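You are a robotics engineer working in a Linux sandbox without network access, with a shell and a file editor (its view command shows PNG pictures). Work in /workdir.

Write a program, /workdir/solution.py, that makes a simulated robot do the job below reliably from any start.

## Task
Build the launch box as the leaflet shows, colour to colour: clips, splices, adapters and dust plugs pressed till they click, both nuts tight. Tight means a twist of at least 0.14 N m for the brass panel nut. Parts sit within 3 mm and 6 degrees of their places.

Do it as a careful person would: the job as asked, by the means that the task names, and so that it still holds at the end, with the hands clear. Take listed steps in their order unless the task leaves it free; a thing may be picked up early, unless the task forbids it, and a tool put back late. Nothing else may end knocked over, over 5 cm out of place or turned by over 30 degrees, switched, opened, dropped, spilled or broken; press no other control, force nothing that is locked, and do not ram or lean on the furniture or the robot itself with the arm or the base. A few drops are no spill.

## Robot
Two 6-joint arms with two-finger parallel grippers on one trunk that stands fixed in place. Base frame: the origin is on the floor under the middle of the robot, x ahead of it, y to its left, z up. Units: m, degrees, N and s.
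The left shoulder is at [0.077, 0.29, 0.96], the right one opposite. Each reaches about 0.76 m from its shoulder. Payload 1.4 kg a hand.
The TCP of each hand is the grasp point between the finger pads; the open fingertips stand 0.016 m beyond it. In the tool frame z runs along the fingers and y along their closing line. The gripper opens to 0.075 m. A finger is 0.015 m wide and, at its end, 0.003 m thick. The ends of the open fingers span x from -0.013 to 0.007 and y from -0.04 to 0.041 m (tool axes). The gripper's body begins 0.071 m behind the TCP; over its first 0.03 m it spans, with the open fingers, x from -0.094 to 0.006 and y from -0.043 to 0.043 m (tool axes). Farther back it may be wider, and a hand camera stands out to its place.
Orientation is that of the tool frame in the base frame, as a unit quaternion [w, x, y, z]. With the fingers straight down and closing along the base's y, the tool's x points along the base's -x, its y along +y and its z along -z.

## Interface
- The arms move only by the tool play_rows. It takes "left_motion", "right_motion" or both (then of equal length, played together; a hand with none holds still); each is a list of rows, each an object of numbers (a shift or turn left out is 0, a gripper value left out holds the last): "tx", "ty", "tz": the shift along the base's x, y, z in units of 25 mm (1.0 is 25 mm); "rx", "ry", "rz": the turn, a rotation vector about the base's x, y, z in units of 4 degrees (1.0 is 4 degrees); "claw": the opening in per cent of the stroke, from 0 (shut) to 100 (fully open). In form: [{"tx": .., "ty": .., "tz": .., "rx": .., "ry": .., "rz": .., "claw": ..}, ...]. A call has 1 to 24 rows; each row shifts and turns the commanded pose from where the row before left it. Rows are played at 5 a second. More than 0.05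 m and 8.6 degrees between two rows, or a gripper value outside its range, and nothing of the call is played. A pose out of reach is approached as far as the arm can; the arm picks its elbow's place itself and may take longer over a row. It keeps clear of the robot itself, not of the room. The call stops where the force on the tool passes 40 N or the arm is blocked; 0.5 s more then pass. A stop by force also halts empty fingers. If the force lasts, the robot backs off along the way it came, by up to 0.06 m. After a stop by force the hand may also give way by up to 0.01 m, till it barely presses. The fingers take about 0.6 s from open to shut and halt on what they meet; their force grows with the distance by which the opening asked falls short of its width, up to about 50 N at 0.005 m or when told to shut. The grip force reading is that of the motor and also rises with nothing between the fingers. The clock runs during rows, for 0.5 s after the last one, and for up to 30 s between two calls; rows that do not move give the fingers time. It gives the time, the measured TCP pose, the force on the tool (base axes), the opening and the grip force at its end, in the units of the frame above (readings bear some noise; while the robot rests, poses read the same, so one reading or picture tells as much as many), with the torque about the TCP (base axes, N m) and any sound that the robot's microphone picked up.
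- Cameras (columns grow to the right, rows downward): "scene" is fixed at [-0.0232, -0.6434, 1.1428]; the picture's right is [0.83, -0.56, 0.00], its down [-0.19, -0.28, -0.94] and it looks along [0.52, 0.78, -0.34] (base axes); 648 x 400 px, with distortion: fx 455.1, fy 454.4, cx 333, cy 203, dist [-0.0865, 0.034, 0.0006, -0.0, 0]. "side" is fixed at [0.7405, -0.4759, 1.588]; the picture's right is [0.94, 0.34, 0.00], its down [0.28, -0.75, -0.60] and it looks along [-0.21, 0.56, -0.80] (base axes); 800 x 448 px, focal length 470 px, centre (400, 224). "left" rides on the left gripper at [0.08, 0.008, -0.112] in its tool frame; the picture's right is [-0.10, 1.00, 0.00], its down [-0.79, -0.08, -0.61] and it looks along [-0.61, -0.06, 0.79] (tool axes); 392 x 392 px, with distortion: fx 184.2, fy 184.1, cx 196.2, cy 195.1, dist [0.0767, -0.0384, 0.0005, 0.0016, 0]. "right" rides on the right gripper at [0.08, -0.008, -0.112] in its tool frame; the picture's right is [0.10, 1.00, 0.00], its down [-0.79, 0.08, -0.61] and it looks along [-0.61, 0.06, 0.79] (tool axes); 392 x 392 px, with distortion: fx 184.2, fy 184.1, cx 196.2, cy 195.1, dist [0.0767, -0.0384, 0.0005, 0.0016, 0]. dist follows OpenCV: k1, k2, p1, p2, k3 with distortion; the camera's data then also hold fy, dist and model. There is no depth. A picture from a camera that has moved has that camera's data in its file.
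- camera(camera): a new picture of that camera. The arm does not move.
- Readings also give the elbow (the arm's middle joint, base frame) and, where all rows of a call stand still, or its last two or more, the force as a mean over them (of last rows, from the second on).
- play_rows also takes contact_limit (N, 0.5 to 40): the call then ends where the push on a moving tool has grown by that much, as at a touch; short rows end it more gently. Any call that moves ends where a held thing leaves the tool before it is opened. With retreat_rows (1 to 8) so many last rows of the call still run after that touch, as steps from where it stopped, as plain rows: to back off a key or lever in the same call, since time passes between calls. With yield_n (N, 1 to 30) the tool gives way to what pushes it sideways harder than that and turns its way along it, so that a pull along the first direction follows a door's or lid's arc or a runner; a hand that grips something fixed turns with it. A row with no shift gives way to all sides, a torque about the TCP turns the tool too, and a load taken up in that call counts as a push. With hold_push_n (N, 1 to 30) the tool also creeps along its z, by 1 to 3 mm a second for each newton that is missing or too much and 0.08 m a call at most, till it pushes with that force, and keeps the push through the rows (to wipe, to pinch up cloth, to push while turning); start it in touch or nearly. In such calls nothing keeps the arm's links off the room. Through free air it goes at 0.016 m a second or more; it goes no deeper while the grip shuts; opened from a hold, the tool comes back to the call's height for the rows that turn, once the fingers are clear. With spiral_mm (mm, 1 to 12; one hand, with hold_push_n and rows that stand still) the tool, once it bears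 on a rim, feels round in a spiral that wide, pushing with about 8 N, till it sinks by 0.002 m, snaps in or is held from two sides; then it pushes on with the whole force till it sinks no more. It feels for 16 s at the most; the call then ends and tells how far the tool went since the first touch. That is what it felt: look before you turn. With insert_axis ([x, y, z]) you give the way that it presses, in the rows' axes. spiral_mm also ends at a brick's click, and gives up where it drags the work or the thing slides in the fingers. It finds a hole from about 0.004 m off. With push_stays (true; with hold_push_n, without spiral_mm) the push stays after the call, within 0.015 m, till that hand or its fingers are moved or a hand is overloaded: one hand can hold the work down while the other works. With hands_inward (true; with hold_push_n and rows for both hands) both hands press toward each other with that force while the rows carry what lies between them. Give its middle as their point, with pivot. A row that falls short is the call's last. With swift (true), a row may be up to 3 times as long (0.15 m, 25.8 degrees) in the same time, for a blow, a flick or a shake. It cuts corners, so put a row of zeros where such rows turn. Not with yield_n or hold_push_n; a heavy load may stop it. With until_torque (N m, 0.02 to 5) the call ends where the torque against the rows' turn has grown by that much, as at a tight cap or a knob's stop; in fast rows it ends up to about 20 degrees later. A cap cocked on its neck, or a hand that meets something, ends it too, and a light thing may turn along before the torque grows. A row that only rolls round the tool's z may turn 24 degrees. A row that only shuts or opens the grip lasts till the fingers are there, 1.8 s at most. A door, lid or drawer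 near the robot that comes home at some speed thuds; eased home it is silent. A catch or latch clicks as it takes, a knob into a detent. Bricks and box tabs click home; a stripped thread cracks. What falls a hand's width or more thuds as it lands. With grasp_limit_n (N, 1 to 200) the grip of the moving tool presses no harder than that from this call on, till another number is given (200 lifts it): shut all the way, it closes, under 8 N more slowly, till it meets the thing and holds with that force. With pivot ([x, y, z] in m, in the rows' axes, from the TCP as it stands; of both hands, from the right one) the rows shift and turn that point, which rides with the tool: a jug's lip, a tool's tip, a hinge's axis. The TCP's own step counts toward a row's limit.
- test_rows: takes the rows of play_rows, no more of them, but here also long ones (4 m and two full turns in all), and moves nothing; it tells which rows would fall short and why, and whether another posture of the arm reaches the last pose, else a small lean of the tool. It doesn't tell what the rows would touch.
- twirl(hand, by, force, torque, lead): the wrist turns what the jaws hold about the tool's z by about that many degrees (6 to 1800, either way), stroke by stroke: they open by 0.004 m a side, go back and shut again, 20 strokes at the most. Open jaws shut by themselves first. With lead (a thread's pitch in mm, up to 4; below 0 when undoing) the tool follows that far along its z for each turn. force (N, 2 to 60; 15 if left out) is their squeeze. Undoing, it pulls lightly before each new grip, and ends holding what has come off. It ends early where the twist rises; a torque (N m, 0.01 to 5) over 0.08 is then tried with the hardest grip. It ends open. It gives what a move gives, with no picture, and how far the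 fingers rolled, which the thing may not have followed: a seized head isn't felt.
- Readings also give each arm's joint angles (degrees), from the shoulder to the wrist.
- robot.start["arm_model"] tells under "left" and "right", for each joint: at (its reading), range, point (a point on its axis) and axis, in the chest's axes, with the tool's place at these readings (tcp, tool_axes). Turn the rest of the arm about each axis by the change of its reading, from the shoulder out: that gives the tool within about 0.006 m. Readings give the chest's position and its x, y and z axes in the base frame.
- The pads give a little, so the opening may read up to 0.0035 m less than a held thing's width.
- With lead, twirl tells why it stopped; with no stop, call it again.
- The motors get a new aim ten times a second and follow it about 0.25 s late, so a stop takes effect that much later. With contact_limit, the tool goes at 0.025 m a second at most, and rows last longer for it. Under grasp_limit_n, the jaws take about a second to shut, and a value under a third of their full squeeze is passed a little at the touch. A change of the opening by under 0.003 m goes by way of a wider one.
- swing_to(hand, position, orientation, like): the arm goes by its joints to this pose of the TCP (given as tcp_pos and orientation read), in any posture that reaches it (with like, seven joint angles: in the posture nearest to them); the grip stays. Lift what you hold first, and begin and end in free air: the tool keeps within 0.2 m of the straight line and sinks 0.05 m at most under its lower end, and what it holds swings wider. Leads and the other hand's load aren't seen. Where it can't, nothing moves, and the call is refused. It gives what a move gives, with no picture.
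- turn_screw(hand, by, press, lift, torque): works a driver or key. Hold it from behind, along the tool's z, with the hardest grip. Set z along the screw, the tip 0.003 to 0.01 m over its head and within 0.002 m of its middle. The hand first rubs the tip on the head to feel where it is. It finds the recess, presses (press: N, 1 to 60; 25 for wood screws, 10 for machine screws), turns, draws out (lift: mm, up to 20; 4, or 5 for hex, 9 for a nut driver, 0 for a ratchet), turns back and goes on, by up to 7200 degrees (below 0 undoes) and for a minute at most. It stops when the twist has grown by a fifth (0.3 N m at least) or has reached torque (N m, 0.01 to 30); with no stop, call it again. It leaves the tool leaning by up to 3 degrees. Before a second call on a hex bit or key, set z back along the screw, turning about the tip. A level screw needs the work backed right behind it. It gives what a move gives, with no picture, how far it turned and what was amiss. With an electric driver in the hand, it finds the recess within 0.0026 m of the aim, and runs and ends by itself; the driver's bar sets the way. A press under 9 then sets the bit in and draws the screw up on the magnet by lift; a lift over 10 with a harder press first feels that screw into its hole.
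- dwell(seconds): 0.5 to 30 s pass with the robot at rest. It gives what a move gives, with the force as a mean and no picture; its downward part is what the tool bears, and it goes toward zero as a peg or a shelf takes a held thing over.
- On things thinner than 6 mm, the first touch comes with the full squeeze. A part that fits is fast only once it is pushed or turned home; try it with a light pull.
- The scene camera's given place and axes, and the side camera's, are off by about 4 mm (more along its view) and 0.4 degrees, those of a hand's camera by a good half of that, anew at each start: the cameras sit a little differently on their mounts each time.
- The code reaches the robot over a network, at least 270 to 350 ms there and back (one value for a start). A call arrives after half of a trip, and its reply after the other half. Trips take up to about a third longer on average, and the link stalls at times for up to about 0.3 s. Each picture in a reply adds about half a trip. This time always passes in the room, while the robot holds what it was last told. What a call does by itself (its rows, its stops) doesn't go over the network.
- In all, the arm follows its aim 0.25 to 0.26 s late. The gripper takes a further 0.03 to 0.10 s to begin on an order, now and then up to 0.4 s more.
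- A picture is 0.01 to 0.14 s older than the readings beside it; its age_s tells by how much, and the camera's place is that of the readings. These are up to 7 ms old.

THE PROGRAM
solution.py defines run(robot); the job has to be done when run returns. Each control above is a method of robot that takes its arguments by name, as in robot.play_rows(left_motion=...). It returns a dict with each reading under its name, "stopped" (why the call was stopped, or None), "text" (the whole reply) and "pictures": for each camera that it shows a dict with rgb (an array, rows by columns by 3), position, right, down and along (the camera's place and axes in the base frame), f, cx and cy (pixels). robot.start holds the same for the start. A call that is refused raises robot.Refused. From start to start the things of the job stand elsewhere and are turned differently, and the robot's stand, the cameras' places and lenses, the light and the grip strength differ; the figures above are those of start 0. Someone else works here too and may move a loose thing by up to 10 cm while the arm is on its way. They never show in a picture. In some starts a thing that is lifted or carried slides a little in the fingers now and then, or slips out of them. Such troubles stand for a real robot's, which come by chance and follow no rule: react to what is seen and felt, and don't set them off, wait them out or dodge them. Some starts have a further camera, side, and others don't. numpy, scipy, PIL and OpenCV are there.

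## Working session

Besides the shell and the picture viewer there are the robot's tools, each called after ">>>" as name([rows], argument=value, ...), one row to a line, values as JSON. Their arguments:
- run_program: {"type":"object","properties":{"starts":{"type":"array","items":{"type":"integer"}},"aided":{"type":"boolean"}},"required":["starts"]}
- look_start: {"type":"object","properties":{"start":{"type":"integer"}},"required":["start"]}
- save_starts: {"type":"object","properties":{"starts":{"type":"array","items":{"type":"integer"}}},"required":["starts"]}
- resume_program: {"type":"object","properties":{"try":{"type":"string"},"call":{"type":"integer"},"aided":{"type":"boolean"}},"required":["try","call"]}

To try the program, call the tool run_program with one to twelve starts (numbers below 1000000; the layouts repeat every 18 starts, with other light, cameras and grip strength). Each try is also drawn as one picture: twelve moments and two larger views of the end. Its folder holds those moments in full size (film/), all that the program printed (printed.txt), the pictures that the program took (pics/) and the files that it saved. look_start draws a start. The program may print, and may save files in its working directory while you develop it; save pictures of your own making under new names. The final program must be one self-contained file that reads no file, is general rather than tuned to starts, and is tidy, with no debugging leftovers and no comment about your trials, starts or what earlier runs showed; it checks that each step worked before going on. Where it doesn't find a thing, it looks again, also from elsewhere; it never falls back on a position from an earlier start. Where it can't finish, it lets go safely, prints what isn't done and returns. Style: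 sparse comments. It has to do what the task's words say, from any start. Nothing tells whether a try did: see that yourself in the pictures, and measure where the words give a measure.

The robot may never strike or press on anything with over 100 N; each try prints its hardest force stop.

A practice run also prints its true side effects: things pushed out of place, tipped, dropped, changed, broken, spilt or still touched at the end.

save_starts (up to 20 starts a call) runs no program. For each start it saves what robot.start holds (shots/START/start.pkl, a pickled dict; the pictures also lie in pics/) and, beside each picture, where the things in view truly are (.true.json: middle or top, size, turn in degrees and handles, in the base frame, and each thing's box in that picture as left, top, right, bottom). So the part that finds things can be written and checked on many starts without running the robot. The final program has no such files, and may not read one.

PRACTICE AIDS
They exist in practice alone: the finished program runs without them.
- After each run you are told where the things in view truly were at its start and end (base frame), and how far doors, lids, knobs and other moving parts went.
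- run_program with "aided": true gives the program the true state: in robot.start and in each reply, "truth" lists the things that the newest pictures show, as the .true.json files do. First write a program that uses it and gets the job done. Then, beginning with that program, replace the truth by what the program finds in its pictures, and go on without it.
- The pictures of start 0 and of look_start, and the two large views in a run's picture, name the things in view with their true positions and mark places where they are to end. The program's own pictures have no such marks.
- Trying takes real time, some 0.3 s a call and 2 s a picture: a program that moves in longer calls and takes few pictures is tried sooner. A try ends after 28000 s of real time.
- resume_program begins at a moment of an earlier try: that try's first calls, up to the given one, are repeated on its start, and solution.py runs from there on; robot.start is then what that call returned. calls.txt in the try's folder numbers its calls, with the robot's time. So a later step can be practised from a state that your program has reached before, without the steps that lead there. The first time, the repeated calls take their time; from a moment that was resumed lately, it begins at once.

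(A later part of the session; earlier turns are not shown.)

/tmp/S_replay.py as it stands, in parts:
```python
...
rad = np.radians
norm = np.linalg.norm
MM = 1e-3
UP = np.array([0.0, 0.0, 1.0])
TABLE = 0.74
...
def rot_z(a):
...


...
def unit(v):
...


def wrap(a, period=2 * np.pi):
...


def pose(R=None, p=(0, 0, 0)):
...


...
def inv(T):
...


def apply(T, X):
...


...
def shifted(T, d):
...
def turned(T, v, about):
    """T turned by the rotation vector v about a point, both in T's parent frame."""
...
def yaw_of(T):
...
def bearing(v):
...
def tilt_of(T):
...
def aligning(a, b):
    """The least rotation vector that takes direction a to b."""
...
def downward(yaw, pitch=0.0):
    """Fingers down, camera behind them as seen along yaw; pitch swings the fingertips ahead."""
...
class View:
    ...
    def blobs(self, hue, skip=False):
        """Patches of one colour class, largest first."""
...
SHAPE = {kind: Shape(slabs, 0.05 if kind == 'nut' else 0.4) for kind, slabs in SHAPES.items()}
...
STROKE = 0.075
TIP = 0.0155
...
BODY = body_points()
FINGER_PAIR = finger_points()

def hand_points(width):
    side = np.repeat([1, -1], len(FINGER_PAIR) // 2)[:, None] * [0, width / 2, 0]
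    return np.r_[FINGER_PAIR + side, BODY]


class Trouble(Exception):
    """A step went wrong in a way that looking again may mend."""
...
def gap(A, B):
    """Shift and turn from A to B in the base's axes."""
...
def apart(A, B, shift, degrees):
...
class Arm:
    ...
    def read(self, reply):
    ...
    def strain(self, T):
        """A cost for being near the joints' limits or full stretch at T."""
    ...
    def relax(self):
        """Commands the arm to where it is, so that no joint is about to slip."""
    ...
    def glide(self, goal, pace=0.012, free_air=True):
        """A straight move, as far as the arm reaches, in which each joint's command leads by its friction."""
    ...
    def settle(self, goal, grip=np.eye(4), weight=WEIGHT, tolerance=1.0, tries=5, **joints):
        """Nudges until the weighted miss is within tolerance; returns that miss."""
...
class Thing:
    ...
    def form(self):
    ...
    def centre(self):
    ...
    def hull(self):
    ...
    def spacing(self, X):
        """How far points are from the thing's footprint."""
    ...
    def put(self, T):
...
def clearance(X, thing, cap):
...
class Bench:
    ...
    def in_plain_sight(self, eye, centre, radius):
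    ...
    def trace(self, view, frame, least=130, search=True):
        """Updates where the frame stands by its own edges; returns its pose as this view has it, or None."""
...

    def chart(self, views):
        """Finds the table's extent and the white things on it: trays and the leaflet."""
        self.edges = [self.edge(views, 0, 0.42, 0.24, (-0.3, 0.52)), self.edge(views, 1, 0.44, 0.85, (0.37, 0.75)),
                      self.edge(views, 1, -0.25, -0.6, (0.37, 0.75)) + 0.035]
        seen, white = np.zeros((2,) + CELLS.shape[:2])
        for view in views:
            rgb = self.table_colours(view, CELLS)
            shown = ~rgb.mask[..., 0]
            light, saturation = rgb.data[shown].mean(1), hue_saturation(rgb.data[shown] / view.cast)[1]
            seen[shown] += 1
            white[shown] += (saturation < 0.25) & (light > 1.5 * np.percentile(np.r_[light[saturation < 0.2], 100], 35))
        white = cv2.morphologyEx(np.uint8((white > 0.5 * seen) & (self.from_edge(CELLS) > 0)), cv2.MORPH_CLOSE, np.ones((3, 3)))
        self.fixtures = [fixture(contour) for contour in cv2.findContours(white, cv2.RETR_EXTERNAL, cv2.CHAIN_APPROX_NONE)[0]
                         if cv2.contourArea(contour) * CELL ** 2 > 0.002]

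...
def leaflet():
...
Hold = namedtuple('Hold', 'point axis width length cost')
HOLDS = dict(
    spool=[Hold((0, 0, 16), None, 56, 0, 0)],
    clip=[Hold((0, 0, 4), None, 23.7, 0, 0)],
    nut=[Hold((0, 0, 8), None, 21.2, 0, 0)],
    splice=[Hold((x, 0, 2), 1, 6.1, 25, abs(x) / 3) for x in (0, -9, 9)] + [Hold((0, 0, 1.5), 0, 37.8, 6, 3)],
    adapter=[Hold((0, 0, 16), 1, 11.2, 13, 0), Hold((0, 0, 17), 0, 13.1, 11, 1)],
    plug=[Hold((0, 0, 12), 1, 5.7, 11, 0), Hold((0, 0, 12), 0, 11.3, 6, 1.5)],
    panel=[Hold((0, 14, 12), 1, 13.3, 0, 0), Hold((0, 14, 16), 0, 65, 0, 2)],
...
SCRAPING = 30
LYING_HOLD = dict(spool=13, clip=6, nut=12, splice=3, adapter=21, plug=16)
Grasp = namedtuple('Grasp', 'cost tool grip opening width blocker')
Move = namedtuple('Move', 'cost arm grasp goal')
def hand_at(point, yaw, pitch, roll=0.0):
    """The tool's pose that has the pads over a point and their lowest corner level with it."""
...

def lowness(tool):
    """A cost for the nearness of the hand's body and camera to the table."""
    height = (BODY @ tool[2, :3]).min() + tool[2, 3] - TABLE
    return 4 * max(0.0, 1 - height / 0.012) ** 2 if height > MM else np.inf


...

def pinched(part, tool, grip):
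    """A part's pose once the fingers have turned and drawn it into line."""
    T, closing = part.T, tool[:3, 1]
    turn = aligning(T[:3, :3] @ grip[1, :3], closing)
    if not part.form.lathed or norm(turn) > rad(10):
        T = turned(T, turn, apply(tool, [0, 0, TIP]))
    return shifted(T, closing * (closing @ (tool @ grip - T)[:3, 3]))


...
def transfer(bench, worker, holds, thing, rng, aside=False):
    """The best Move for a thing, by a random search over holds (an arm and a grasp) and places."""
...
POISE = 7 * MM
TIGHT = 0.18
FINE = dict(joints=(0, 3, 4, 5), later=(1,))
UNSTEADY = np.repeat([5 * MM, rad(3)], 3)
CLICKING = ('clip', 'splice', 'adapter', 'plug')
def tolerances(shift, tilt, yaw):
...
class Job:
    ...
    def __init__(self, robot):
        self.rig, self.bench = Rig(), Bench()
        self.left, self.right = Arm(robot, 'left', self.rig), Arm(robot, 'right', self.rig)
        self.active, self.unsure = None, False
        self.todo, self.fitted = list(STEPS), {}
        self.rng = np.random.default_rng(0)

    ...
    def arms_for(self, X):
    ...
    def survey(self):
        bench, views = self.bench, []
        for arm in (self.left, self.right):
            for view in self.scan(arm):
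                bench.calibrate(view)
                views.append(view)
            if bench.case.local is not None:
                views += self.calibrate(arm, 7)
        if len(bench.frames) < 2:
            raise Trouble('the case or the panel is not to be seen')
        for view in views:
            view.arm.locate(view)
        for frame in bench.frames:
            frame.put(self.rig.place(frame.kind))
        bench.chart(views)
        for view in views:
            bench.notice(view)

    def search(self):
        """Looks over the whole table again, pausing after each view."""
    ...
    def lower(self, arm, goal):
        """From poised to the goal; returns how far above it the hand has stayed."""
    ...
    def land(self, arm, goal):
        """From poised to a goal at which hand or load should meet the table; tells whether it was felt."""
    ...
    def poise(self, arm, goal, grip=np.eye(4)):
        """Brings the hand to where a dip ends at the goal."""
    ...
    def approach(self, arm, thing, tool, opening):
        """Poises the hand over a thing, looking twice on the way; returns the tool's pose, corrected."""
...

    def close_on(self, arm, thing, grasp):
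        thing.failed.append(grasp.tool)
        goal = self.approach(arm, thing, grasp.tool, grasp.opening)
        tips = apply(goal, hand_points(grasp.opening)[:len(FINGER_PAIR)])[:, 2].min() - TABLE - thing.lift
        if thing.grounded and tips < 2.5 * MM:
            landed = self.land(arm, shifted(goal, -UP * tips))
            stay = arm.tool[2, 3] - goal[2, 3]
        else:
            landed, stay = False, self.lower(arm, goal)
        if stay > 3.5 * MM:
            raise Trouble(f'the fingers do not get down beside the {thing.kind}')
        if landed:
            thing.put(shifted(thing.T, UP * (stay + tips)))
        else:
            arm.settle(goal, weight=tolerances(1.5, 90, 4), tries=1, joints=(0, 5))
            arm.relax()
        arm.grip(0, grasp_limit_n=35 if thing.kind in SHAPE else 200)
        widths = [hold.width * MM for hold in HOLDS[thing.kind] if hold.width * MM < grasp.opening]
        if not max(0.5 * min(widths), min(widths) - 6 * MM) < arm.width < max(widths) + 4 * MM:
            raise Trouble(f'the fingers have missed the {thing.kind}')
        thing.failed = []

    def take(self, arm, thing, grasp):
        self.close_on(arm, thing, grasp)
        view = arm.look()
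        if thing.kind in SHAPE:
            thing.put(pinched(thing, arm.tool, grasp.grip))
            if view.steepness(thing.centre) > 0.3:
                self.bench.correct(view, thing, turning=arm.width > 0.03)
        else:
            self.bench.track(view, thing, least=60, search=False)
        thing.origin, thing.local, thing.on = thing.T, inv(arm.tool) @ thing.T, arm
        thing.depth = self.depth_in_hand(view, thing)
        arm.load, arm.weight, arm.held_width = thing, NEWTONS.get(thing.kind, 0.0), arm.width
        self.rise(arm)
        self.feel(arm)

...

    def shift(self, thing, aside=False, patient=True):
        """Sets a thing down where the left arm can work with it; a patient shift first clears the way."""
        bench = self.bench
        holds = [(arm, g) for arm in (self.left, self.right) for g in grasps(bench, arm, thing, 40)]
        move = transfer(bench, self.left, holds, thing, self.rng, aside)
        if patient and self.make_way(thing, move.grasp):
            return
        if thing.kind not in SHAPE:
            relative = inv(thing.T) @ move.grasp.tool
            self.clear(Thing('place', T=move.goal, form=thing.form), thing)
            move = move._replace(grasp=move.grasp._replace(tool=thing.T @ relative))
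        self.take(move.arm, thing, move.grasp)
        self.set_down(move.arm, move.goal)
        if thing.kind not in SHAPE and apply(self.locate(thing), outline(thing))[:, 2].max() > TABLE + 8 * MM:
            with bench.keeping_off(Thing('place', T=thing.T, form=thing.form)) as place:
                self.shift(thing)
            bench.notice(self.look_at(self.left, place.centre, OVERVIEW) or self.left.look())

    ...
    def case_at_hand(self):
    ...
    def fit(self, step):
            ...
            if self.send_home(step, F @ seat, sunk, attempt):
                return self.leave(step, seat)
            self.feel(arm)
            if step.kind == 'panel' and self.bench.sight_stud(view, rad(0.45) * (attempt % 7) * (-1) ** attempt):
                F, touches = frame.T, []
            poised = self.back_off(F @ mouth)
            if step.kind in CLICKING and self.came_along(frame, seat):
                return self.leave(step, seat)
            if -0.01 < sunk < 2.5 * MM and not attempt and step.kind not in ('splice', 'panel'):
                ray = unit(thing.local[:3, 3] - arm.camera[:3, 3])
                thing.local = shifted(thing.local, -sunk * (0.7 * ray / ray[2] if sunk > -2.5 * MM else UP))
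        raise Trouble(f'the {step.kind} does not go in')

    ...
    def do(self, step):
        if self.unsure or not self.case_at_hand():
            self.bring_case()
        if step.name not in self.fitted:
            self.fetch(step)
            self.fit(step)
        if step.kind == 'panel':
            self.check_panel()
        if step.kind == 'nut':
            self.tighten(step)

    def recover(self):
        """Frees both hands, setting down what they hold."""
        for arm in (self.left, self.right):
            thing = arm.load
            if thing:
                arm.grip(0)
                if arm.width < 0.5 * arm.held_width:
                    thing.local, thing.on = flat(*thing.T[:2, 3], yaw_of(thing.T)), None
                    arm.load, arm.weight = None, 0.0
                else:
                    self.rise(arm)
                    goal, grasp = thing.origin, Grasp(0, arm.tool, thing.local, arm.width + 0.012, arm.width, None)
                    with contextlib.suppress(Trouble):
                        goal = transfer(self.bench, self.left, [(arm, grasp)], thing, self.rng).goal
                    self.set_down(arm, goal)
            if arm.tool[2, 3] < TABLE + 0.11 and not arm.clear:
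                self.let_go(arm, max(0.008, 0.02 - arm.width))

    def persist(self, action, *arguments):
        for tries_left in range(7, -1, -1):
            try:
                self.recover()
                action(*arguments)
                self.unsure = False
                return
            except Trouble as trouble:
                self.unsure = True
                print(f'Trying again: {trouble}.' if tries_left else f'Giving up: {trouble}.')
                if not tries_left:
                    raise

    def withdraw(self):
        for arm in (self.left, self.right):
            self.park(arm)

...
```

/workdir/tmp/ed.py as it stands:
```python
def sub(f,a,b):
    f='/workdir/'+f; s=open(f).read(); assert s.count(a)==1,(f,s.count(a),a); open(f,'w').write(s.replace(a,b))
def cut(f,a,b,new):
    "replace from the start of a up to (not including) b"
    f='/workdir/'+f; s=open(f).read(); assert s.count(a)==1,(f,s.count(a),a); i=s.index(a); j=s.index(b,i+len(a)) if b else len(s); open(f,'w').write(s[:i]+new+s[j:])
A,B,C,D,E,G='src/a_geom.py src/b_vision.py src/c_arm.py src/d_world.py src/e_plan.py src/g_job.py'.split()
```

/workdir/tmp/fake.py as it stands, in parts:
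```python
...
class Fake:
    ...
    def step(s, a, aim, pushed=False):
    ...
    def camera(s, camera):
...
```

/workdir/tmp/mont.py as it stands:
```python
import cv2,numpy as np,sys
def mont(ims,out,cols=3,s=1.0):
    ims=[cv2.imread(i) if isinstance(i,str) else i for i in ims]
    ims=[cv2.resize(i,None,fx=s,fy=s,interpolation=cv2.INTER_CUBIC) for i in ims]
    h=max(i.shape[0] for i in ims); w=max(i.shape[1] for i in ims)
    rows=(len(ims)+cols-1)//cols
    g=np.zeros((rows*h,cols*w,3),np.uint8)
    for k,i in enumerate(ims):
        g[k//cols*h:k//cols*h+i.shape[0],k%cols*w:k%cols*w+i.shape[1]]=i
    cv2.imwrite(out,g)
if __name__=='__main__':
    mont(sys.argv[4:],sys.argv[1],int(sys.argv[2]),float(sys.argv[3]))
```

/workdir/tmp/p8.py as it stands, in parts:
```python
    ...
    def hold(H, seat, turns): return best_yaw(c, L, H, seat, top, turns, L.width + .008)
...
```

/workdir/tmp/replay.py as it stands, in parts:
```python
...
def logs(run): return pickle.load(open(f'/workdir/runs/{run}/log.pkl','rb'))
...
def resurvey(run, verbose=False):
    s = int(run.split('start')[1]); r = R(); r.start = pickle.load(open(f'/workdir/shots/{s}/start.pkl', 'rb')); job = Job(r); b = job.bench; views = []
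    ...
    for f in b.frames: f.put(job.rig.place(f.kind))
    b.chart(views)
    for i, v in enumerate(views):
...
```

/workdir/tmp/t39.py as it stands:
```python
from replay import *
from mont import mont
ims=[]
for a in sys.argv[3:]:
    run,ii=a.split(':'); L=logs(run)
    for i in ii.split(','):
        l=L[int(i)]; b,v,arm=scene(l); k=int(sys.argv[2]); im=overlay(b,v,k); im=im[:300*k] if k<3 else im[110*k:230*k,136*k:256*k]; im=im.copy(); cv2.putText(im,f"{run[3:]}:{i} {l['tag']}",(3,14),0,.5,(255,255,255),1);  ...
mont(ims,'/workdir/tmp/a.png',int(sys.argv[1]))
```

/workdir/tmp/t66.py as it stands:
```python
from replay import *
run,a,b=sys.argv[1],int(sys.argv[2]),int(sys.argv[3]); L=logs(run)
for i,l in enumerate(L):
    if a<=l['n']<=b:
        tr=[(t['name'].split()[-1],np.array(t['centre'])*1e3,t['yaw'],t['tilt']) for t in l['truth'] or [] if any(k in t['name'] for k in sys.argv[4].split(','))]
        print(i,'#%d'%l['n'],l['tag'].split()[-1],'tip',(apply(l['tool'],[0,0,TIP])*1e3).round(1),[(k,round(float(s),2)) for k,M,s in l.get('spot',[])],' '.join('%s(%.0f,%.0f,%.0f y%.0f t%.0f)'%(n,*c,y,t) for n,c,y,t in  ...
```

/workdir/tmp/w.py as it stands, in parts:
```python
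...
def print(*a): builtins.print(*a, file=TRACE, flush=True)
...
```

```bash
cd /workdir/tmp; cat > t92.py <<'E'
import re,glob,sys,numpy as np,collections
D=collections.defaultdict(list)
for f in sorted(glob.glob('/workdir/runs/%s*/trace.txt'%sys.argv[1])):
    L=open(f).read().split('\n')
    for i,l in enumerate(L):
        m=re.search(r'#(\d+) +take (\w+) (\w+)/.* p(\d+) ',l)
        if m and 'width' in L[i+1]:
            g=np.array(L[i+1].split('[')[1].strip(' ]').split(),float); w=float(L[i+1].split()[2])
            n2=re.search(r'#(\d+)',L[i+2]); 
            D[m[3],m[4]=='0'].append((g[2],g[0],g[1],w,f[-12:-10],m[1],int(n2[1])-int(m[1]) if n2 else -1))
for k,v in sorted(D.items()):
    z=np.array([x[0] for x in v]); print(k,len(v),'z pct',np.percentile(z,[0,10,50,90,100]).round(1),'|x|',np.percentile([abs(x[1]) for x in v],[50,90,100]).round(1),'|y|',np.percentile([abs(x[2]) for x in v],[50,90,100]).round(1),'calls',np.percentile([x[6] for x in v],[10,50,90]),[(x[4],x[5],x[0],x[3]) for x in v if abs(x[0])>3 and k[1]])
E
python3 t92.py 033 | sed 's/np.float64//g' | cut -c1-330; awk '$1>=1163 && $1<=1180' ../runs/033_start44/calls.txt | tr '\n' ';'; echo; awk '$1>=1482 && $1<=1494' ../runs/033_start48/calls.txt | tr '\n' ';'; python3 t67.py 033 | tr '|' '\n' | awk '{for(i=1;i<NF;i++) if($i ~ /#/) print substr($i,3,4), $(i+1), ($(i+2) ~ /FAIL/ ? "F":"")}' | sort | uniq -c | awk '{printf "%s:%s%s×%s ",$2,$3,$4,$1} END{print ""}'
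```

```text
('adapter', False) 38 z pct [-5.3 -1.6  0.3  1.9  4.6] |x| [0.9 2.4 4. ] |y| [0.3 1.  3.2] calls [10.  14.5 19. ] []
('adapter', True) 53 z pct [-3.2 -1.4  0.4  2.3  5.6] |x| [0.6 1.9 3.3] |y| [0.2 0.5 0.8] calls [10. 12. 15.] [('45', '822', (5.58), 10.9), ('46', '978', (3.17), 10.6), ('48', '1298', (-3.1), 10.7), ('50', '810', (-3.19), 10.7), ('52', '1056', (3.13), 10.9)]
('case', False) 5 z pct [-2.4 -1.8 -0.8  2.3  4.3] |x| [0.5 2.8 4.2] |y| [0.3 1.6 2.4] calls [12.8 14.  15.6] []
('case', True) 7 z pct [-3.1 -1.6  0.1  1.8  2.5] |x| [0.5 1.5 2. ] |y| [0.2 0.5 0.6] calls [11.6 12.  13.8] [('42', '136', (-3.13), 2.7)]
('clip', False) 7 z pct [-0.7 -0.7  0.7  2.1  3.8] |x| [0.8 1.9 2.2] |y| [0.6 1.  1.2] calls [ 9.6 13.  16.2] []
('clip', True) 29 z pct [-1.  -0.3  0.3  1.2  3.3] |x| [0.6 1.6 4. ] |y| [0.4 1.1 1.4] calls [ 9.  13.  14.2] [('48', '223', (3.29), 22.9)]
('nut', False) 12 z pct [-7.3 -1.4  0.3  3.3  3.8] |x| [0.6 1.8 2.3] |y| [0.5 1.  1.1] calls [11.1 14.  16. ] []
('nut', True) 27 z pct [-3.  -1.5 -0.   1.6  2.9] |x| [0.6 1.1 2.7] |y| [0.5 1.2 1.6] calls [10.  13.  18.8] [('36', '516', (-3.03), 20.6)]
('panel', False) 10 z pct [-2.  -0.6  1.4  2.7  3.2] |x| [0.5 1.5 2.1] |y| [0.3 0.5 1.1] calls [12.  13.5 16. ] []
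('panel', True) 3 z pct [-2.5 -2.1 -0.6 -0.1  0.1] |x| [1.  1.5 1.6] |y| [0.3 0.4 0.4] calls [13.2 14.  16.4] []
('plug', False) 32 z pct [-3.7 -1.   0.2  2.   4.2] |x| [0.5 1.9 5.4] |y| [0.2 1.3 1.8] calls [11.  13.5 18. ] []
('plug', True) 48 z pct [-3.  -1.8  0.4  1.4  4.2] |x| [0.8 1.8 5.1] |y| [0.  0.5 0.9] calls [10. 13. 15.] [('38', '1298', (3.17), 9.6), ('48', '1482', (4.22), 9.6)]
('splice', False) 18 z pct [-2.6 -1.4  2.1  3.9  5.6] |x| [0.6 1.9 3.4] |y| [0.3 2.9 5.4] calls [ 9.7 12.  14.3] []
('splice', True) 28 z pct [1.8 2.  2.2 4.9 5.4] |x| [0.8 2.  2.4] |y| [0.2 0.5 0.7] calls [10.  11.  15.3] [('36', '383', (4.94), 5.7), ('37', '506', (4.97), 5.5), ('38', '273', (4.89), 5.3), ('42', '445', (4.36), 5.4), ('45', '373', (3.8), 5.6), ('48', '588', (4.86), 5.6), ('52', '390', (5.45), 5.4)]
('spool', False) 3 z pct [-2.8 -2.3 -0.2  1.2  1.6] |x| [0.8 1.2 1.3] |y| [0.3 1.  1.1] calls [10.2 11.  13.4] []
('spool', True) 33 z pct [-3.8 -0.9  0.3  2.   4.2] |x| [0.4 1.7 2.2] |y| [0.4 1.1 1.7] calls [10. 12. 16.] [('37', '165', (4.15), 44.0), ('42', '180', (-3.84), 54.7)]
1163 1776.9 s camera;1164 1781.0 s play_rows;1165 1781.3 s camera;1166 1783.1 s play_rows;1167 1784.2 s swing_to;1168 1785.2 s swing_to;1169 1786.3 s swing_to;1170 1786.6 s camera;1171 1787.8 s swing_to;1172 1788.8 s swing_to;1173 1789.9 s swing_to;1174 1790.9 s swing_to;1175 1792.0 s swing_to;1176 1793.0 s swing_to;1177 1794.0 s swing_to;1178 1795.7 s play_rows;1179 1796.0 s camera;1180 1797.2 s swing_to;
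1482 2173.7 s camera;1483 2178.1 s play_rows;1484 2178.4 s camera;1485 2180.1 s play_rows;1486 2180.4 s camera;1487 2181.6 s swing_to;1488 2182.6 s swing_to;1489 2183.7 s swing_to;1490 2184.7 s swing_to;1491 2185.7 s swing_to;1492 2187.2 s play_rows;1493 2187.5 s camera;1494 2189.3 s play_rows;adap:0F×1 adap:1×33 adap:11×1 adap:2×10 adap:3×2 adap:4×1 adap:7×1 clip:0F×1 clip:1×22 clip:14F×1 clip:2×1 clip:8×1 nut#:1×24 pane:1×9 pane:2×1 pane:3×1 pane:4×1 plug:0F×1 plug:1×31 plug:10×1 plug:14F×1 plug:2×7 plug:4×2 plug:5×1 spli:0F×1 spli:1×20 spli:2×4 spoo:0F×4 spoo:1×23 spoo:2×1 
```

```bash
cd /workdir/tmp; cat > t93.py <<'E'
from replay import *
L=logs(sys.argv[1])
for i in map(int,sys.argv[2].split(',')):
    l=L[i]; tip=apply(l['tool'],[0,0,TIP])
    t=min(l['things'],key=lambda t:norm(t[2][:3,3]-tip)+(t[0]!=sys.argv[3]))
    print(i,l['n'],(tip*1e3).round(1),t[0],(t[2][:3,3]*1e3).round(1),np.degrees([yaw_of(t[2]),tilt_of(t[2])]).round(0),'w',l['width'],np.degrees(l['q']).round(1))
E
python3 t93.py 033_start44 266,267,268,269,270 plug; python3 t39.py 4 3 033_start44:268,269,270 033_start46:112,113,114,115,116 2>&1 | tail -2; grep -n "splice is not where" -B3 ../runs/033_start46/trace.txt | head -5; python3 t66.py 033_start46 425 434 splice | cut -c1-200
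```

```text
266 1161 [471.  -10.1 799.7] plug [490.7   9.5 740. ] [69.  0.] w 0.075 [-42.2  67.   37.4  72.5   2.3  84. ]
267 1163 [514.5 -21.8 825.4] plug [545.1 -20.3 740. ] [40.  0.] w 0.075 [-35.3  50.5  65.2  32.8   1.8   2. ]
268 1165 [489.    4.1 786.7] plug [489.   9. 740.] [70.  0.] w 0.0221 [-29.8  63.4  47.7  65.6   2.1 -96.3]
269 1170 [490.    5.  761.5] plug [488.6   8.5 740. ] [70.  0.] w 0.0221 [-30.   65.   50.1  61.6   2.  -96.7]
270 1179 [495.4   5.1 759.4] plug [489.7   8.6 740. ] [69.  0.] w 0.0 [-29.7  65.7  49.4  61.1   2.  -97.4]
83-            -> True splice/7(406,56,0.0 y45 t90)
84-  630 #427  shift splice/7(406,56,0.0 y45 t90)
85-  630 #427   take left splice/7(406,56,0.0 y45 t90) G(c4.3 p36 o54)
86:Trying again: the splice is not where it was.
125 #425 look_at tip [397.8 -29.8 799.6] [] splice(414,55,743 y45 t90) splice(448,331,760 y-93 t0)
126 #427 look_at tip [388.6   1.8 819.4] [] splice(414,55,743 y45 t90) splice(448,331,760 y-93 t0)
127 #429 sight tip [411.2  45.8 779. ] [] splice(414,55,743 y45 t90) splice(448,331,760 y-93 t0)
128 #433 sight tip [414.3  47.1 751. ] [] splice(414,55,743 y45 t90) splice(448,331,760 y-93 t0)
```

View /workdir/tmp/a.png

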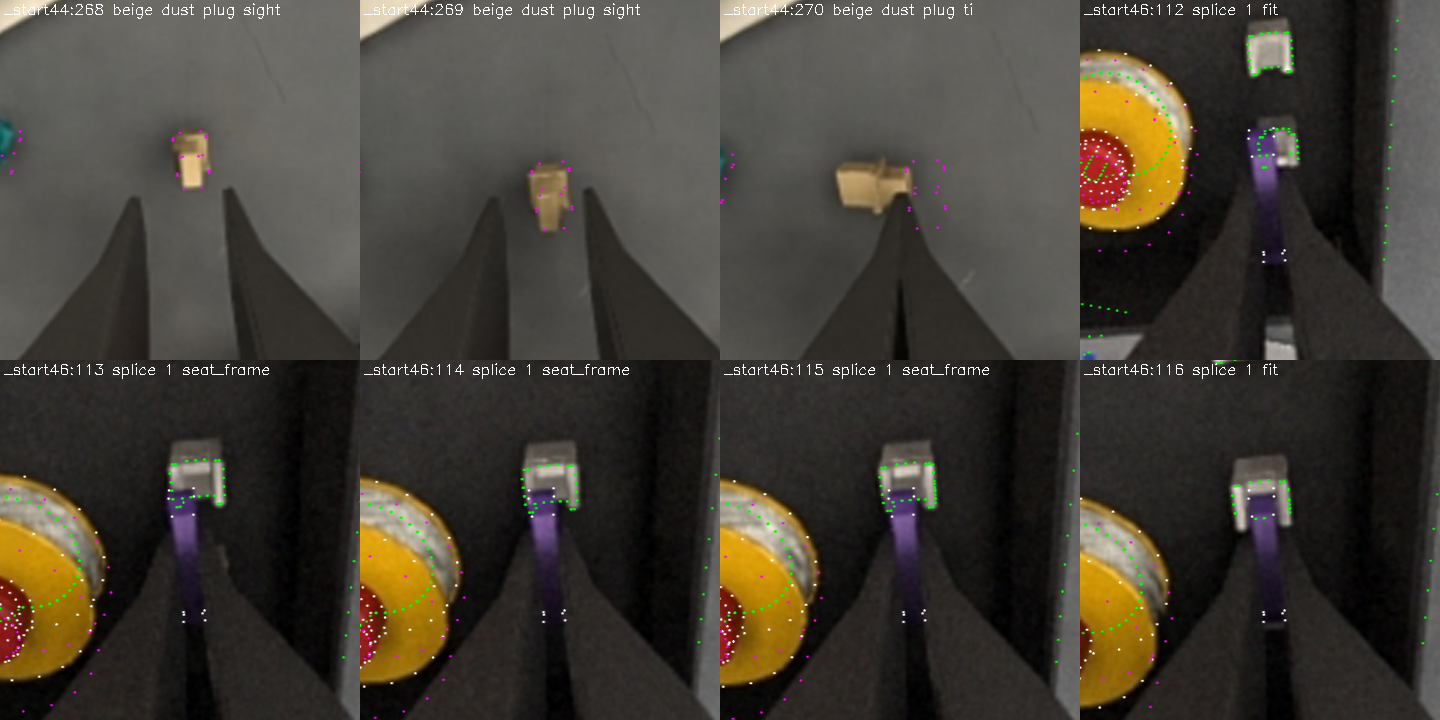

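```bash
cd /workdir/tmp; python3 t66.py 033_start48 283 345 clip,spool | cut -c1-250; python3 t66.py 033_start48 520 545 clip | cut -c1-250; grep -A11 "fit clip on the yellow" ../runs/033_start36/trace.txt | cut -c1-150; python3 t66.py 033_start36 220 345 clip | cut -c1-200 | awk 'NR<8 || NR%4==0'
```

```text
90 #283 look_at tip [431.2  97.7 822.1] [] spool(466,477,757 y149 t0) spool(495,390,757 y81 t0) clip(467,477,777 y-159 t0) clip(403,93,746 y29 t0)
91 #285 sight tip [391.2  93.1 774.2] [] spool(466,477,757 y149 t0) spool(495,390,757 y81 t0) clip(467,477,777 y-159 t0) clip(403,93,746 y29 t0)
92 #287 sight tip [394.9  93.  749.6] [] spool(466,477,757 y149 t0) spool(495,390,757 y81 t0) clip(467,477,777 y-159 t0) clip(403,93,746 y29 t0)
93 #295 take tip [393.3  92.2 744.1] [] spool(466,477,757 y149 t0) spool(495,390,757 y81 t0) clip(467,477,777 y-159 t0) clip(405,92,746 y30 t0)
94 #298 fit tip [486.4 390.  816.5] [('case', 0.78)] spool(466,477,757 y149 t0) spool(495,390,757 y81 t0) clip(467,477,777 y-159 t0) clip(498,387,818 y-47 t1)
95 #301 seat_frame tip [487.4 391.7 788.6] [('case', 0.87)] spool(466,477,757 y149 t0) spool(495,390,757 y81 t0) clip(467,477,777 y-159 t0) clip(499,389,791 y-47 t1)
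96 #307 fit tip [485.5 391.1 782.9] [('case', 0.88)] spool(466,477,757 y149 t0) spool(495,390,757 y81 t0) clip(467,477,777 y-159 t0) clip(498,388,786 y-44 t1)
97 #313 came_along tip [495.8 390.1 788.1] [('case', 0.76), ('case', 0.88), ('case', 0.19)] spool(466,477,757 y149 t0) spool(495,390,757 y81 t0) clip(467,477,777 y-159 t0) clip(507,386,793 y-31 t41)
98 #315 seat_frame tip [486.7 392.2 789.4] [('case', 0.76)] spool(466,477,757 y149 t0) spool(495,390,757 y81 t0) clip(467,477,777 y-159 t0) clip(498,390,794 y-34 t40)
99 #320 seat_frame tip [485.9 393.1 788.1] [('case', 0.76)] spool(466,477,757 y149 t0) spool(495,390,757 y81 t0) clip(467,477,777 y-159 t0) clip(497,391,792 y-39 t38)
100 #325 seat_frame tip [485.1 392.7 788.3] [('case', 0.76)] spool(466,477,757 y149 t0) spool(495,390,757 y81 t0) clip(467,477,777 y-159 t0) clip(496,391,792 y-37 t38)
101 #329 fit tip [484.5 394.2 784.4] [('case', 0.91)] spool(466,477,757 y149 t0) spool(495,390,757 y81 t0) clip(467,477,777 y-159 t0) clip(496,392,790 y-37 t38)
102 #334 came_along tip [499.4 392.3 786.3] [('case', 0.75), ('case', 0.87), ('case', 0.18)] spool(467,477,757 y149 t0) spool(495,390,757 y82 t0) clip(467,478,777 y-159 t0) clip(510,388,791 y-33 t42)
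103 #336 seat_frame tip [484.4 393.  790.5] [('case', 0.74)] spool(467,477,757 y149 t0) spool(495,390,757 y82 t0) clip(467,478,777 y-159 t0) clip(495,391,795 y-33 t45)
104 #341 seat_frame tip [485.9 393.7 790. ] [('case', 0.9)] spool(467,477,757 y149 t0) spool(495,390,757 y82 t0) clip(467,478,777 y-159 t0) clip(497,392,795 y-39 t43)
105 #345 seat_frame tip [486.  393.1 791.4] [('case', 0.87)] spool(467,477,757 y149 t0) spool(495,390,757 y82 t0) clip(467,478,777 y-159 t0) clip(497,391,796 y-39 t45)
156 #524 seat_frame tip [483.  395.3 785.6] [('case', 0.76)] clip(466,479,777 y-159 t0) clip(495,393,791 y-27 t42)
157 #531 seat_frame tip [483.4 395.6 786.1] [('case', 0.8)] clip(466,479,777 y-159 t0) clip(495,393,791 y-33 t43)
158 #537 fit tip [481.5 397.1 785.2] [('case', 0.75)] clip(466,479,777 y-159 t0) clip(494,395,791 y-31 t43)
159 #539 came_along tip [482.1 397.4 786.7] [('case', 0.75), ('case', 0.92), ('case', 0.27)] clip(466,479,777 y-159 t0) clip(493,396,792 y-31 t43)
160 #540 ti tip [482.1 397.4 786.7] [] clip(466,479,777 y-159 t0) clip(493,396,792 y-31 t43)
161 #544 set_down tip [420.3 154.5 784.3] [] clip(466,479,777 y-159 t0) clip(430,153,790 y-57 t44)
  356 #224  fit clip on the yellow spool
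         touch 1 aim [0. 0.] at [-0.58 -0.3 ] out [-0.07 -1.  ] rot [-0.06  0.51  1.86] sunk -1.3 F [-5.  -3.6  3.6] J6 -77
         touch 2 aim [0.24 0.08] at [ 1.11 -0.31] out [-0.13 -0.99] rot [-0.82 -0.1  -1.7 ] sunk -0.6 F [-0.7  1.1  4.4] J6 -74
         touch 3 aim [-0.08  0.24] at [ 1.73 -0.17] out [-0.16 -0.99] rot [-1.16  0.37 -3.46] sunk -0.5 F [0.3 0.5 4.5] J6 -72
         touch 4 aim [-0.09  0.23] at [0.54 0.3 ] out [-0.09 -1.  ] rot [-0.39  0.6   0.53] sunk -0.3 F [-7.6 -5.9  1.9] J6 -75
         touch 5 aim [-0.42  0.37] at [1.1  0.94] out [-0.08 -1.  ] rot [-0.49 -0.18  1.17] sunk -0.3 F [-7.2 -5.2  2.6] J6 -76
         touch 6 aim [-0.26 -0.66] at [ 1.04 -0.52] out [-0.05 -1.  ] rot [-0.31 -0.21  2.71] sunk -0.1 F [-8.6 -5.4  2. ] J6 -78
         touch 7 aim [-0.52  0.6 ] at [0.25 0.71] out [-0.08 -1.  ] rot [-0.35 -0.15  1.37] sunk -0.3 F [-5.8 -4.   3.9] J6 -76
         touch 8 aim [-0.14 -0.89] at [-1.95  0.47] out [-0.04 -1.  ] rot [ 0.09 -0.06  3.64] sunk 4.1 F [-1.2 -2.9  1.4] J6 -79
  ! 344 play_rows None ['heard: snap']
  493 #347 do clip on the orange spool
  493 #347  inspect clip/1(384,238,-0.4 y0 t0)
77 #223 take tip [394.3 154.6 743.9] [] clip(380,238,746 y68 t0) clip(390,155,746 y-101 t0)
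78 #229 fit tip [457.8 529.9 814.3] [('case', 0.87)] clip(380,238,746 y68 t0) clip(454,528,816 y8 t1)
79 #232 seat_frame tip [455.2 533.2 789.5] [('case', 0.87)] clip(380,238,746 y68 t0) clip(452,531,790 y8 t0)
80 #237 seat_frame tip [455.1 533.7 785.3] [('case', 0.85)] clip(380,238,746 y68 t0) clip(452,531,787 y10 t0)
81 #242 seat_frame tip [455.  534.5 784.6] [('case', 0.87)] clip(380,238,746 y68 t0) clip(452,533,787 y12 t0)
82 #248 fit tip [454.4 533.4 783.2] [('case', 0.86)] clip(380,238,746 y68 t0) clip(451,531,786 y10 t0)
83 #252 came_along tip [457.5 533.5 787.4] [('case', 0.87), ('case', 0.88), ('case', 0.3)] clip(380,238,746 y68 t0) clip(453,533,789 y11 t2)
84 #253 seat_frame tip [457.5 533.5 787.4] [('case', 0.88)] clip(380,238,746 y68 t0) clip(453,533,790 y11 t2)
88 #270 came_along tip [458.2 531.5 787.7] [('case', 0.86), ('case', 0.86), ('case', 0.32)] clip(380,238,746 y68 t0) clip(454,529,789 y7 t2)
92 #283 seat_frame tip [457.1 535.  790.6] [('case', 0.87)] clip(380,238,746 y68 t0) clip(453,533,793 y9 t4)
96 #299 fit tip [454.5 530.7 782.8] [('case', 0.87)] clip(380,238,746 y68 t0) clip(451,529,785 y10 t5)
100 #314 seat_frame tip [457.9 534.  790.1] [('case', 0.87)] clip(380,238,746 y68 t0) clip(454,532,792 y12 t5)
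104 #326 seat_frame tip [457.3 534.7 793.8] [('case', 0.88)] clip(380,238,746 y68 t0) clip(454,533,796 y10 t5)
108 #338 seat_frame tip [458.8 533.9 793.1] [('case', 0.88)] clip(380,238,746 y68 t0) clip(455,532,795 y12 t5)
```

```bash
cd /workdir/tmp; grep -h "touch" ../runs/03[23]*/trace.txt | awk '{for(i=1;i<NF;i++) if($i=="sunk" && $(i+1)<-2.5) print $2, $(i+1)}' | tr '\n' ';'; echo; cat > e1.py <<'E'
from ed import *
sub(E,"plug=[Hold((0, 0, 12), 1, 5.7, 11, 0), Hold((0, 0, 12), 0, 11.3, 6, 1.5)]","plug=[Hold((0, 0, 13), 1, 5.7, 11, 0), Hold((0, 0, 13), 0, 11.3, 6, 1.5)]")
sub(E,"'cost tool grip opening width blocker')","'cost tool grip opening width blocker square', defaults=[None, False])")
cut(E,"def lowness(tool):","def pinched(part, tool, grip):",'''def body_height(tool):
    return (BODY @ tool[2, :3]).min() + tool[2, 3] - TABLE


def lowness(tool):
    """A cost for the nearness of the hand's body and camera to the table."""
    height = body_height(tool)
    return 4 * max(0.0, 1 - height / 0.012) ** 2 if height > MM else np.inf


def crowding(things, tool, *openings):
    """A cost for the hand's nearness to things, and the loose part that is in its way."""
    fingers, body = apply(tool, np.vstack([fingers_at(w) for w in openings])), apply(tool, BODY)
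    cost, blocker = 0.0 if fingers[:, 2].min() > TABLE + 0.5 * MM else np.inf, None
    for thing in things:
        over = np.maximum(thing.spacing(body), body[:, 2] - thing.hull[:, 2].max()).min()
        room = min(clearance(fingers, thing, 8 * MM), over - 2 * MM)
        cost += 6 * (1 - max(room, 0) / (8 * MM)) ** 2
        if room < 0.5 * MM and thing.kind == 'tray':
            cost += SCRAPING
        elif room < 0.5 * MM:
            if thing.on or thing.kind not in SHAPE:
                return np.inf, None
            cost, blocker = cost + 20, thing
    return cost, blocker


def attitudes(thing, distance, square):
    """The pitches and rolls of the hand to try, each with how far short of the hold it may stop."""
    small = thing.kind in SHAPE
    if square and small:
        return [(0.0, 0.0, 0.0)]
    if distance < 0.66:
        pitches = [0, 10, 20, 28, 36, 43, 48, 53] + [-20, -30, -38] * int(tilt_of(thing.T) > rad(20))
        return [(p, 0.0, 0.0) for p in rad(pitches)] + [(p, 0.0, 5 * MM) for p in rad([43, 53]) if small]
    shorts = np.array([0, 2, 4, 6] if small else [0, 3, 6, 9]) * MM
    return itertools.product(rad([40, 45, 49, 52, *range(54, 63)]), rad([0, -18, 18] if small else [0]), shorts)


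def reaches(arm, thing, hold, square):
    """The ways to put the fingers on a hold, each as a cost, the tool's pose, the grip and the span to be opened."""
    T, small, tilt = thing.T, thing.kind in SHAPE, tilt_of(thing.T)
    perched, top = thing.kind == 'splice' and not thing.grounded, thing.hull[:, 2].max()
    point, skews = apply(T, np.array(hold.point) * MM), rad([0, -15, 15, -30, 30] if small and not square else [0])
    if tilt > rad(150) and thing.kind == 'adapter':
        point = apply(T, UP * 9 * MM)
    elif tilt > rad(20):
        point = apply(T, np.array([hold.point[0], 0, LYING_HOLD[thing.kind]]) * MM)
        point[2] = max(point[2] - 4 * MM, TABLE + thing.lift + 1.5 * MM)
    point, out = point - UP * 2.5 * MM * perched, (point - arm.base) * [1, 1, 0]
    if hold.axis is not None:
        axes = [T[:3, hold.axis]]
    elif np.sin(tilt) > 0.3:
        axes = [unit(np.cross(UP, T[:3, 2]))]
    else:
        axes, skews = [rot_z(bearing(out) + a)[:, 1] for a in rad(range(0, 180, 15))], [0]
    for axis, side, skew in itertools.product(axes, (-1, 1), skews):
        yaw = bearing(axis) - side * np.pi / 2 + skew
        if norm(out) > 0.66 and abs(wrap(yaw - bearing(out))) > rad(50) or norm(out) > 0.76:
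            continue
        for pitch, roll, short in attitudes(thing, norm(out), square):
            tool = hand_at(point - short * rot_z(yaw)[:, 0], yaw, pitch, roll)
            rise = np.clip(2 * MM - body_height(tool), 0, max(0.0, top - point[2] - 4 * MM))
            tool, turn = shifted(tool, UP * rise), aligning(side * axis, tool[:3, 1])
            flaws = norm(turn) / rad(15), pitch / rad(35), roll / rad(10), rise / (2 * MM), short / MM / (2.7 if small else 5)
            cost = hold.cost + 15 * (perched and hold.axis == 1) + np.sum(np.square(flaws)) + arm.strain(tool) + lowness(tool)
            if cost < np.inf and norm(turn) < rad(42):
                cost += 7 * sum(apart(tool, F, 8 * MM, 25) < 1 for F in thing.failed)
                yield cost, tool, inv(tool) @ turned(T, turn, point), (hold.width + hold.length * np.sin(norm(turn))) * MM


def grasps(bench, arm, thing, count, square=False):
    """The cheapest ways to pick a thing up. Square ones close on its faces, a part's with an upright hand."""
    small, found = thing.kind in SHAPE, []
    options = [(*way, hold.width * MM) for hold in HOLDS[thing.kind][:1 if square and small else None]
               for way in reaches(arm, thing, hold, square)]
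    others = [t for t in bench.things if t is not thing and (t.kind != 'tray' or thing.lift < 3 * MM)]
    for cost, tool, grip, span, width in sorted(options, key=lambda o: o[0])[:400]:
        if len(found) == count and cost > found[-1].cost - 1:
            break
        cost += 8 * (small and not bench.in_plain_sight(apply(tool, arm.camera[:3, 3]), thing.centre, 8 * MM))
        for opening, extra in ((min(span + 0.016, STROKE), 0), (min(span + 0.009, STROKE), 2)):
            near, blocker = crowding(others, tool, opening, width + 3 * MM)
            if near < (SCRAPING if square else np.inf) and clearance(apply(tool, hand_points(opening)), thing, MM) > 0.5 * MM:
                found.append(Grasp(cost + near + extra, tool, grip, opening, width, blocker, square))
            if near < 2:
                break
        found = sorted(found, key=lambda g: g.cost)[:count]
    return found


def raking(bench, arm, part):
    """The pose in which the shut hand, rolled on its side, lays its fingertips on a far part."""
    out, others = unit((part.centre - arm.base) * [1, 1, 0]), [t for t in bench.things if t is not part]
    top, options = np.r_[part.centre[:2], part.hull[:, 2].max()], []
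    for pitch, roll, beyond in itertools.product(rad(range(48, 67, 2)), rad([-90, 90]), np.arange(0, 13, 3) * MM):
        R = downward(bearing(out), pitch) @ rot_z(roll)
        tool = pose(R, top + beyond * (out - 0.4 * UP) - R @ [0, 0, TIP] + 2 * MM * UP)
        cost = arm.strain(tool) + lowness(shifted(tool, -UP * 4 * MM)) + crowding(others, tool, 0.0)[0] - beyond / (2 * MM)
        options.append((cost, tool))
    cost, tool = min(options, key=lambda o: o[0])
    if cost == np.inf:
        raise Trouble(f'the {part.kind} lies out of reach')
    return tool


''')
sub(C,'''def hand_points(width):
    side = np.repeat([1, -1], len(FINGER_PAIR) // 2)[:, None] * [0, width / 2, 0]
    return np.r_[FINGER_PAIR + side, BODY]
''','''def fingers_at(width):
    return FINGER_PAIR + np.repeat([1, -1], len(FINGER_PAIR) // 2)[:, None] * [0, width / 2, 0]


def hand_points(width):
    return np.r_[fingers_at(width), BODY]
''')
cut(G,"    def close_on(self, arm, thing, grasp):","    def take(self, arm, thing, grasp):",'''    def descend(self, arm, thing, goal, opening):
        """From poised down to the grasp; tells whether the hand has come to rest close enough to it."""
        tips = apply(goal, fingers_at(opening))[:, 2].min() - TABLE - thing.lift
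        landing = thing.grounded and tips < 2.5 * MM
        if landing:
            landed = self.land(arm, shifted(goal, -UP * tips))
            stay = arm.tool[2, 3] - goal[2, 3]
        else:
            landed, stay = False, self.lower(arm, goal)
        if stay > 3.5 * MM:
            raise Trouble(f'the fingers do not get down beside the {thing.kind}')
        if landed or landing and stay + tips < 0:
            thing.put(shifted(thing.T, UP * (stay + tips)))
            return True
        arm.settle(goal, weight=tolerances(1.5, 90, 4), tries=1, joints=(0, 5))
        arm.relax()
        miss = gap(goal, arm.tool)[:3]
        return thing.kind not in SHAPE or abs(miss @ goal[:3, 1]) < 3 * MM and abs(miss[2]) < 3 * MM

    def close_on(self, arm, thing, grasp):
        thing.failed.append(grasp.tool)
        goal, small = self.approach(arm, thing, grasp.tool, grasp.opening), thing.kind in SHAPE
        for tries_left in (2, 1, 0):
            if self.descend(arm, thing, goal, grasp.opening) or not tries_left:
                break
            self.poise(arm, goal)
        arm.grip(0, grasp_limit_n=35 if small else 200)
        least, most = grasp.width, grasp.width
        if small and not grasp.square:
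            least, most = min(hold.width for hold in HOLDS[thing.kind]) * MM, thing.form.size[:2].max()
        if not max(0.5 * least, least - 6 * MM) < arm.width < most + 1.5 * MM:
            raise Trouble(f'the fingers have missed the {thing.kind}')
        thing.failed = []

''')
sub(G,'''    def shift(self, thing, aside=False, patient=True):''','''    def rake(self, part):
        """Draws a part nearer that lies too far out to be gripped."""
        arm = self.arms_for(part.centre)[0]
        self.land(arm, self.approach(arm, part, raking(self.bench, arm, part), 0.0))
        inward = 0.035 * unit((arm.base - part.centre) * [1, 1, 0])
        arm.glide(shifted(arm.tool, inward - UP * 3 * MM), 0.005, False)
        self.rise(arm)
        part.local, part.known, part.blobs = shifted(part.T, 0.6 * inward), False, part.blobs[-1:]

    def shift(self, thing, aside=False, patient=True):''')
sub(G,'''        move = transfer(bench, self.left, holds, thing, self.rng, aside)
''','''        if not holds and thing.kind in SHAPE and min(norm((thing.centre - a.base)[:2]) for a in (self.left, self.right)) > 0.68:
            return self.rake(thing)
        move = transfer(bench, self.left, holds, thing, self.rng, aside)
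''')
sub(G,"Grasp(0, arm.tool, thing.local, arm.width + 0.012, arm.width, None)","Grasp(0, arm.tool, thing.local, arm.width + 0.012, arm.width)")
sub(G,'''            if -0.01 < sunk < 2.5 * MM and not attempt''','''            if attempt and sunk < -3 * MM and step.kind in CLICKING:
                raise Trouble(f'the {step.kind} has tipped in the fingers')
            if -0.01 < sunk < 2.5 * MM and not attempt''')
sub(G,"self.active, self.unsure = None, False","self.active, self.setbacks = None, 0")
sub(G,'''        if self.unsure or not self.case_at_hand():
''','''        if self.setbacks in (3, 6):
            self.bench.chart(list(self.search()))
        if self.setbacks or not self.case_at_hand():
''')
cut(G,"    def persist(self, action, *arguments):","    def withdraw(self):",'''    def persist(self, action, *arguments):
        for self.setbacks in range(TRIES):
            try:
                self.recover()
                return action(*arguments)
            except Trouble as trouble:
                if self.setbacks == TRIES - 1:
                    print(f'Giving up: {trouble}.')
                    raise
                print(f'Trying again: {trouble}.')

''')
sub(G,"TIGHT = 0.18\n","TIGHT = 0.18\nTRIES = 12\n")
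sub(G,"        bench.chart(views)\n        for view in views:","        bench.measure(views)\n        bench.chart(views)\n        for view in views:")
sub(D,'''    def chart(self, views):
        """Finds the table's extent and the white things on it: trays and the leaflet."""
''','''    def measure(self, views):
        """Finds the table's extent."""
''')
sub(D,'''(0.37, 0.75)) + 0.035]
''','''(0.37, 0.75)) + 0.035]

    def chart(self, views):
        """Finds the white things on the table: trays and the leaflet."""
''')
E
python3 e1.py; sed -i 's/b.chart(views)/b.measure(views); b.chart(views)/' replay.py; grep -n "unsure\|\.chart(" ../src/*.py *.py | cut -c1-120; python3 t90.py | head -30
```

```text
1 -3.5;1 -3.5;2 -9.8;1 -2.9;1 -3.5;1 -2.8;5 -4.0;6 -4.6;7 -3.8;8 -3.3;9 -3.5;10 -3.6;11 -4.3;12 -4.6;13 -3.6;14 -5.1;1 -2.7;1 -4.2;
../src/g_job.py:93:        bench.chart(views)
../src/g_job.py:624:            self.bench.chart(list(self.search()))
e1.py:175:sub(G,"self.active, self.unsure = None, False","self.active, self.setbacks = None, 0")
e1.py:176:sub(G,'''        if self.unsure or not self.case_at_hand():
e1.py:178:            self.bench.chart(list(self.search()))
e1.py:194:sub(G,"        bench.chart(views)\n        for view in views:","        bench.measure(views)\n        bench.ch
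e2.py:26:sub(G,"self.active, self.fitted, self.unsure = None, {}, False\n","self.active, self.unsure = None, False\n    
plan2.py:8:    b.chart(views)
replay.py:48:    b.measure(views); b.chart(views)
t20.py:10:    b.chart(V)
t21.py:10:    b.chart(V)
t31.py:17:        b = scene(L[n])[0]; views = [scene(l)[1] for l in L[:n]]; b.chart(views); ims.append(plan_image(b))
t42.py:6:    b,views,_=survey(s); b.chart(views); acc=[]
t45.py:3:    b,views,L=survey(s); b.chart(views); tr=truth(s); lf=[f for f in b.fixtures if f.kind=='leaflet']
t46.py:3:  b,views,L=survey(s); b.chart(views); print(s,[(x['name'],x['centre']) for x in truth(s) if thue(x)==hue])
t80.py:3:    b,views,L=survey(s); b.chart(views)
[-110.  -40.   19.  -88.  -88. -118.] [110. 118. 170.  88.  88. 118.]
plug [[ 0.52 -0.86  0.    0.73]
 [ 0.86  0.52  0.    0.01]
 [ 0.    0.    1.    0.74]
 [ 0.    0.    0.    1.  ]] [array([[-0.07,  0.68,  0.73,  0.72],
       [ 0.72,  0.54, -0.44,  0.01],
       [-0.69,  0.49, -0.53,  0.76],
       [ 0.  ,  0.  ,  0.  ,  1.  ]])]
[('tray', array([0.42, 0.09, 0.74]), array([0.07, 0.06, 0.01])), ('leaflet', array([0.83, 0.1 , 0.74]), array([0.11, 0.43, 0.05])), ('tray', array([ 0.56, -0.08,  0.74]), array([0.09, 0.16, 0.01]))]
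left c20.2 pitch 60 yaw -31 close-tilt 0 w 11.3 o 27 strain 4.8 low 3.3 tip-part [-0.4  0.3 21.5] [-22.  87.  26.   6.   9.   7.]
left c20.7 pitch 60 yaw -31 close-tilt 0 w 11.3 o 27 strain 8.1 low 3.3 tip-part [ 1.3 -0.8 21.5] [-22.  89.  22.   9.   9.   7.]
left c21.1 pitch 60 yaw -16 close-tilt 0 w 11.3 o 29 strain 4.7 low 3.3 tip-part [-0.5  0.1 21.5] [-26.  87.  27.   6.  -7.  -3.]
left c21.4 pitch 60 yaw -16 close-tilt 0 w 11.3 o 29 strain 7.8 low 3.3 tip-part [ 1.4 -0.4 21.5] [-26.  89.  22.   9.  -7.  -3.]
left c23.1 pitch 59 yaw -31 close-tilt 15 w 11.3 o 29 strain 6.0 low 3.1 tip-part [-0.6 -3.6 21.2] [-24.  88.  24.   8.   7.  24.]
left c23.8 pitch 59 yaw -31 close-tilt 15 w 11.3 o 29 strain 4.0 low 3.1 tip-part [-2.3 -2.6 21.2] [-24.  86.  28.   7.   7.  24.]
left c25.2 pitch 58 yaw -31 close-tilt 15 w 11.3 o 29 strain 8.3 low 2.8 tip-part [-2.2 -2.7 18.8] [-24.  89.  22.  11.   7.  24.]
left c25.9 pitch 59 yaw -16 close-tilt -15 w 11.3 o 30 strain 6.1 low 3.1 tip-part [ 2.3  2.9 21.2] [-24.  88.  24.   9.  -6. -20.]
left c26.3 pitch 59 yaw -16 close-tilt -15 w 11.3 o 30 strain 4.0 low 3.1 tip-part [ 0.4  3.4 21.2] [-24.  86.  28.   7.  -6. -20.]
left c27.8 pitch 58 yaw -16 close-tilt -15 w 11.3 o 30 strain 8.3 low 2.8 tip-part [ 0.5  3.4 18.8] [-24.  89.  22.  11.  -6. -20.]
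2 [(np.float64(0.714), 55, np.float64(8.3)), (np.float64(0.712), 54, np.float64(7.9)), (np.float64(0.721), 56, np.float64(7.7))]
4 [(np.float64(0.714), 55, np.float64(8.0)), (np.float64(0.715), 55, np.float64(7.6)), (np.float64(0.721), 56, np.float64(7.3))]
6 [(np.float64(0.717), 56, np.float64(7.3)), (np.float64(0.715), 55, np.float64(7.4)), (np.float64(0.724), 57, np.float64(7.3))]
8 [(np.float64(0.72), 57, np.float64(6.9)), (np.float64(0.718), 56, np.float64(6.9)), (np.float64(0.727), 58, np.float64(7.4))]
10 [(np.float64(0.723), 58, np.float64(6.7)), (np.float64(0.721), 57, np.float64(6.6)), (np.float64(0.727), 58, np.float64(7.0))]
12 [(np.float64(0.723), 58, np.float64(6.4)), (np.float64(0.722), 57, np.float64(8.8)), (np.float64(0.73), 59, np.float64(7.3))]
14 [(np.float64(0.727), 59, np.float64(8.7)), (np.float64(0.725), 58, np.float64(8.5)), (np.float64(0.733), 60, np.float64(7.7))]
16 [(np.float64(0.73), 60, np.float64(8.6)), (np.float64(0.728), 59, np.float64(8.4)), (np.float64(0.736), 61, np.float64(8.3))]
```

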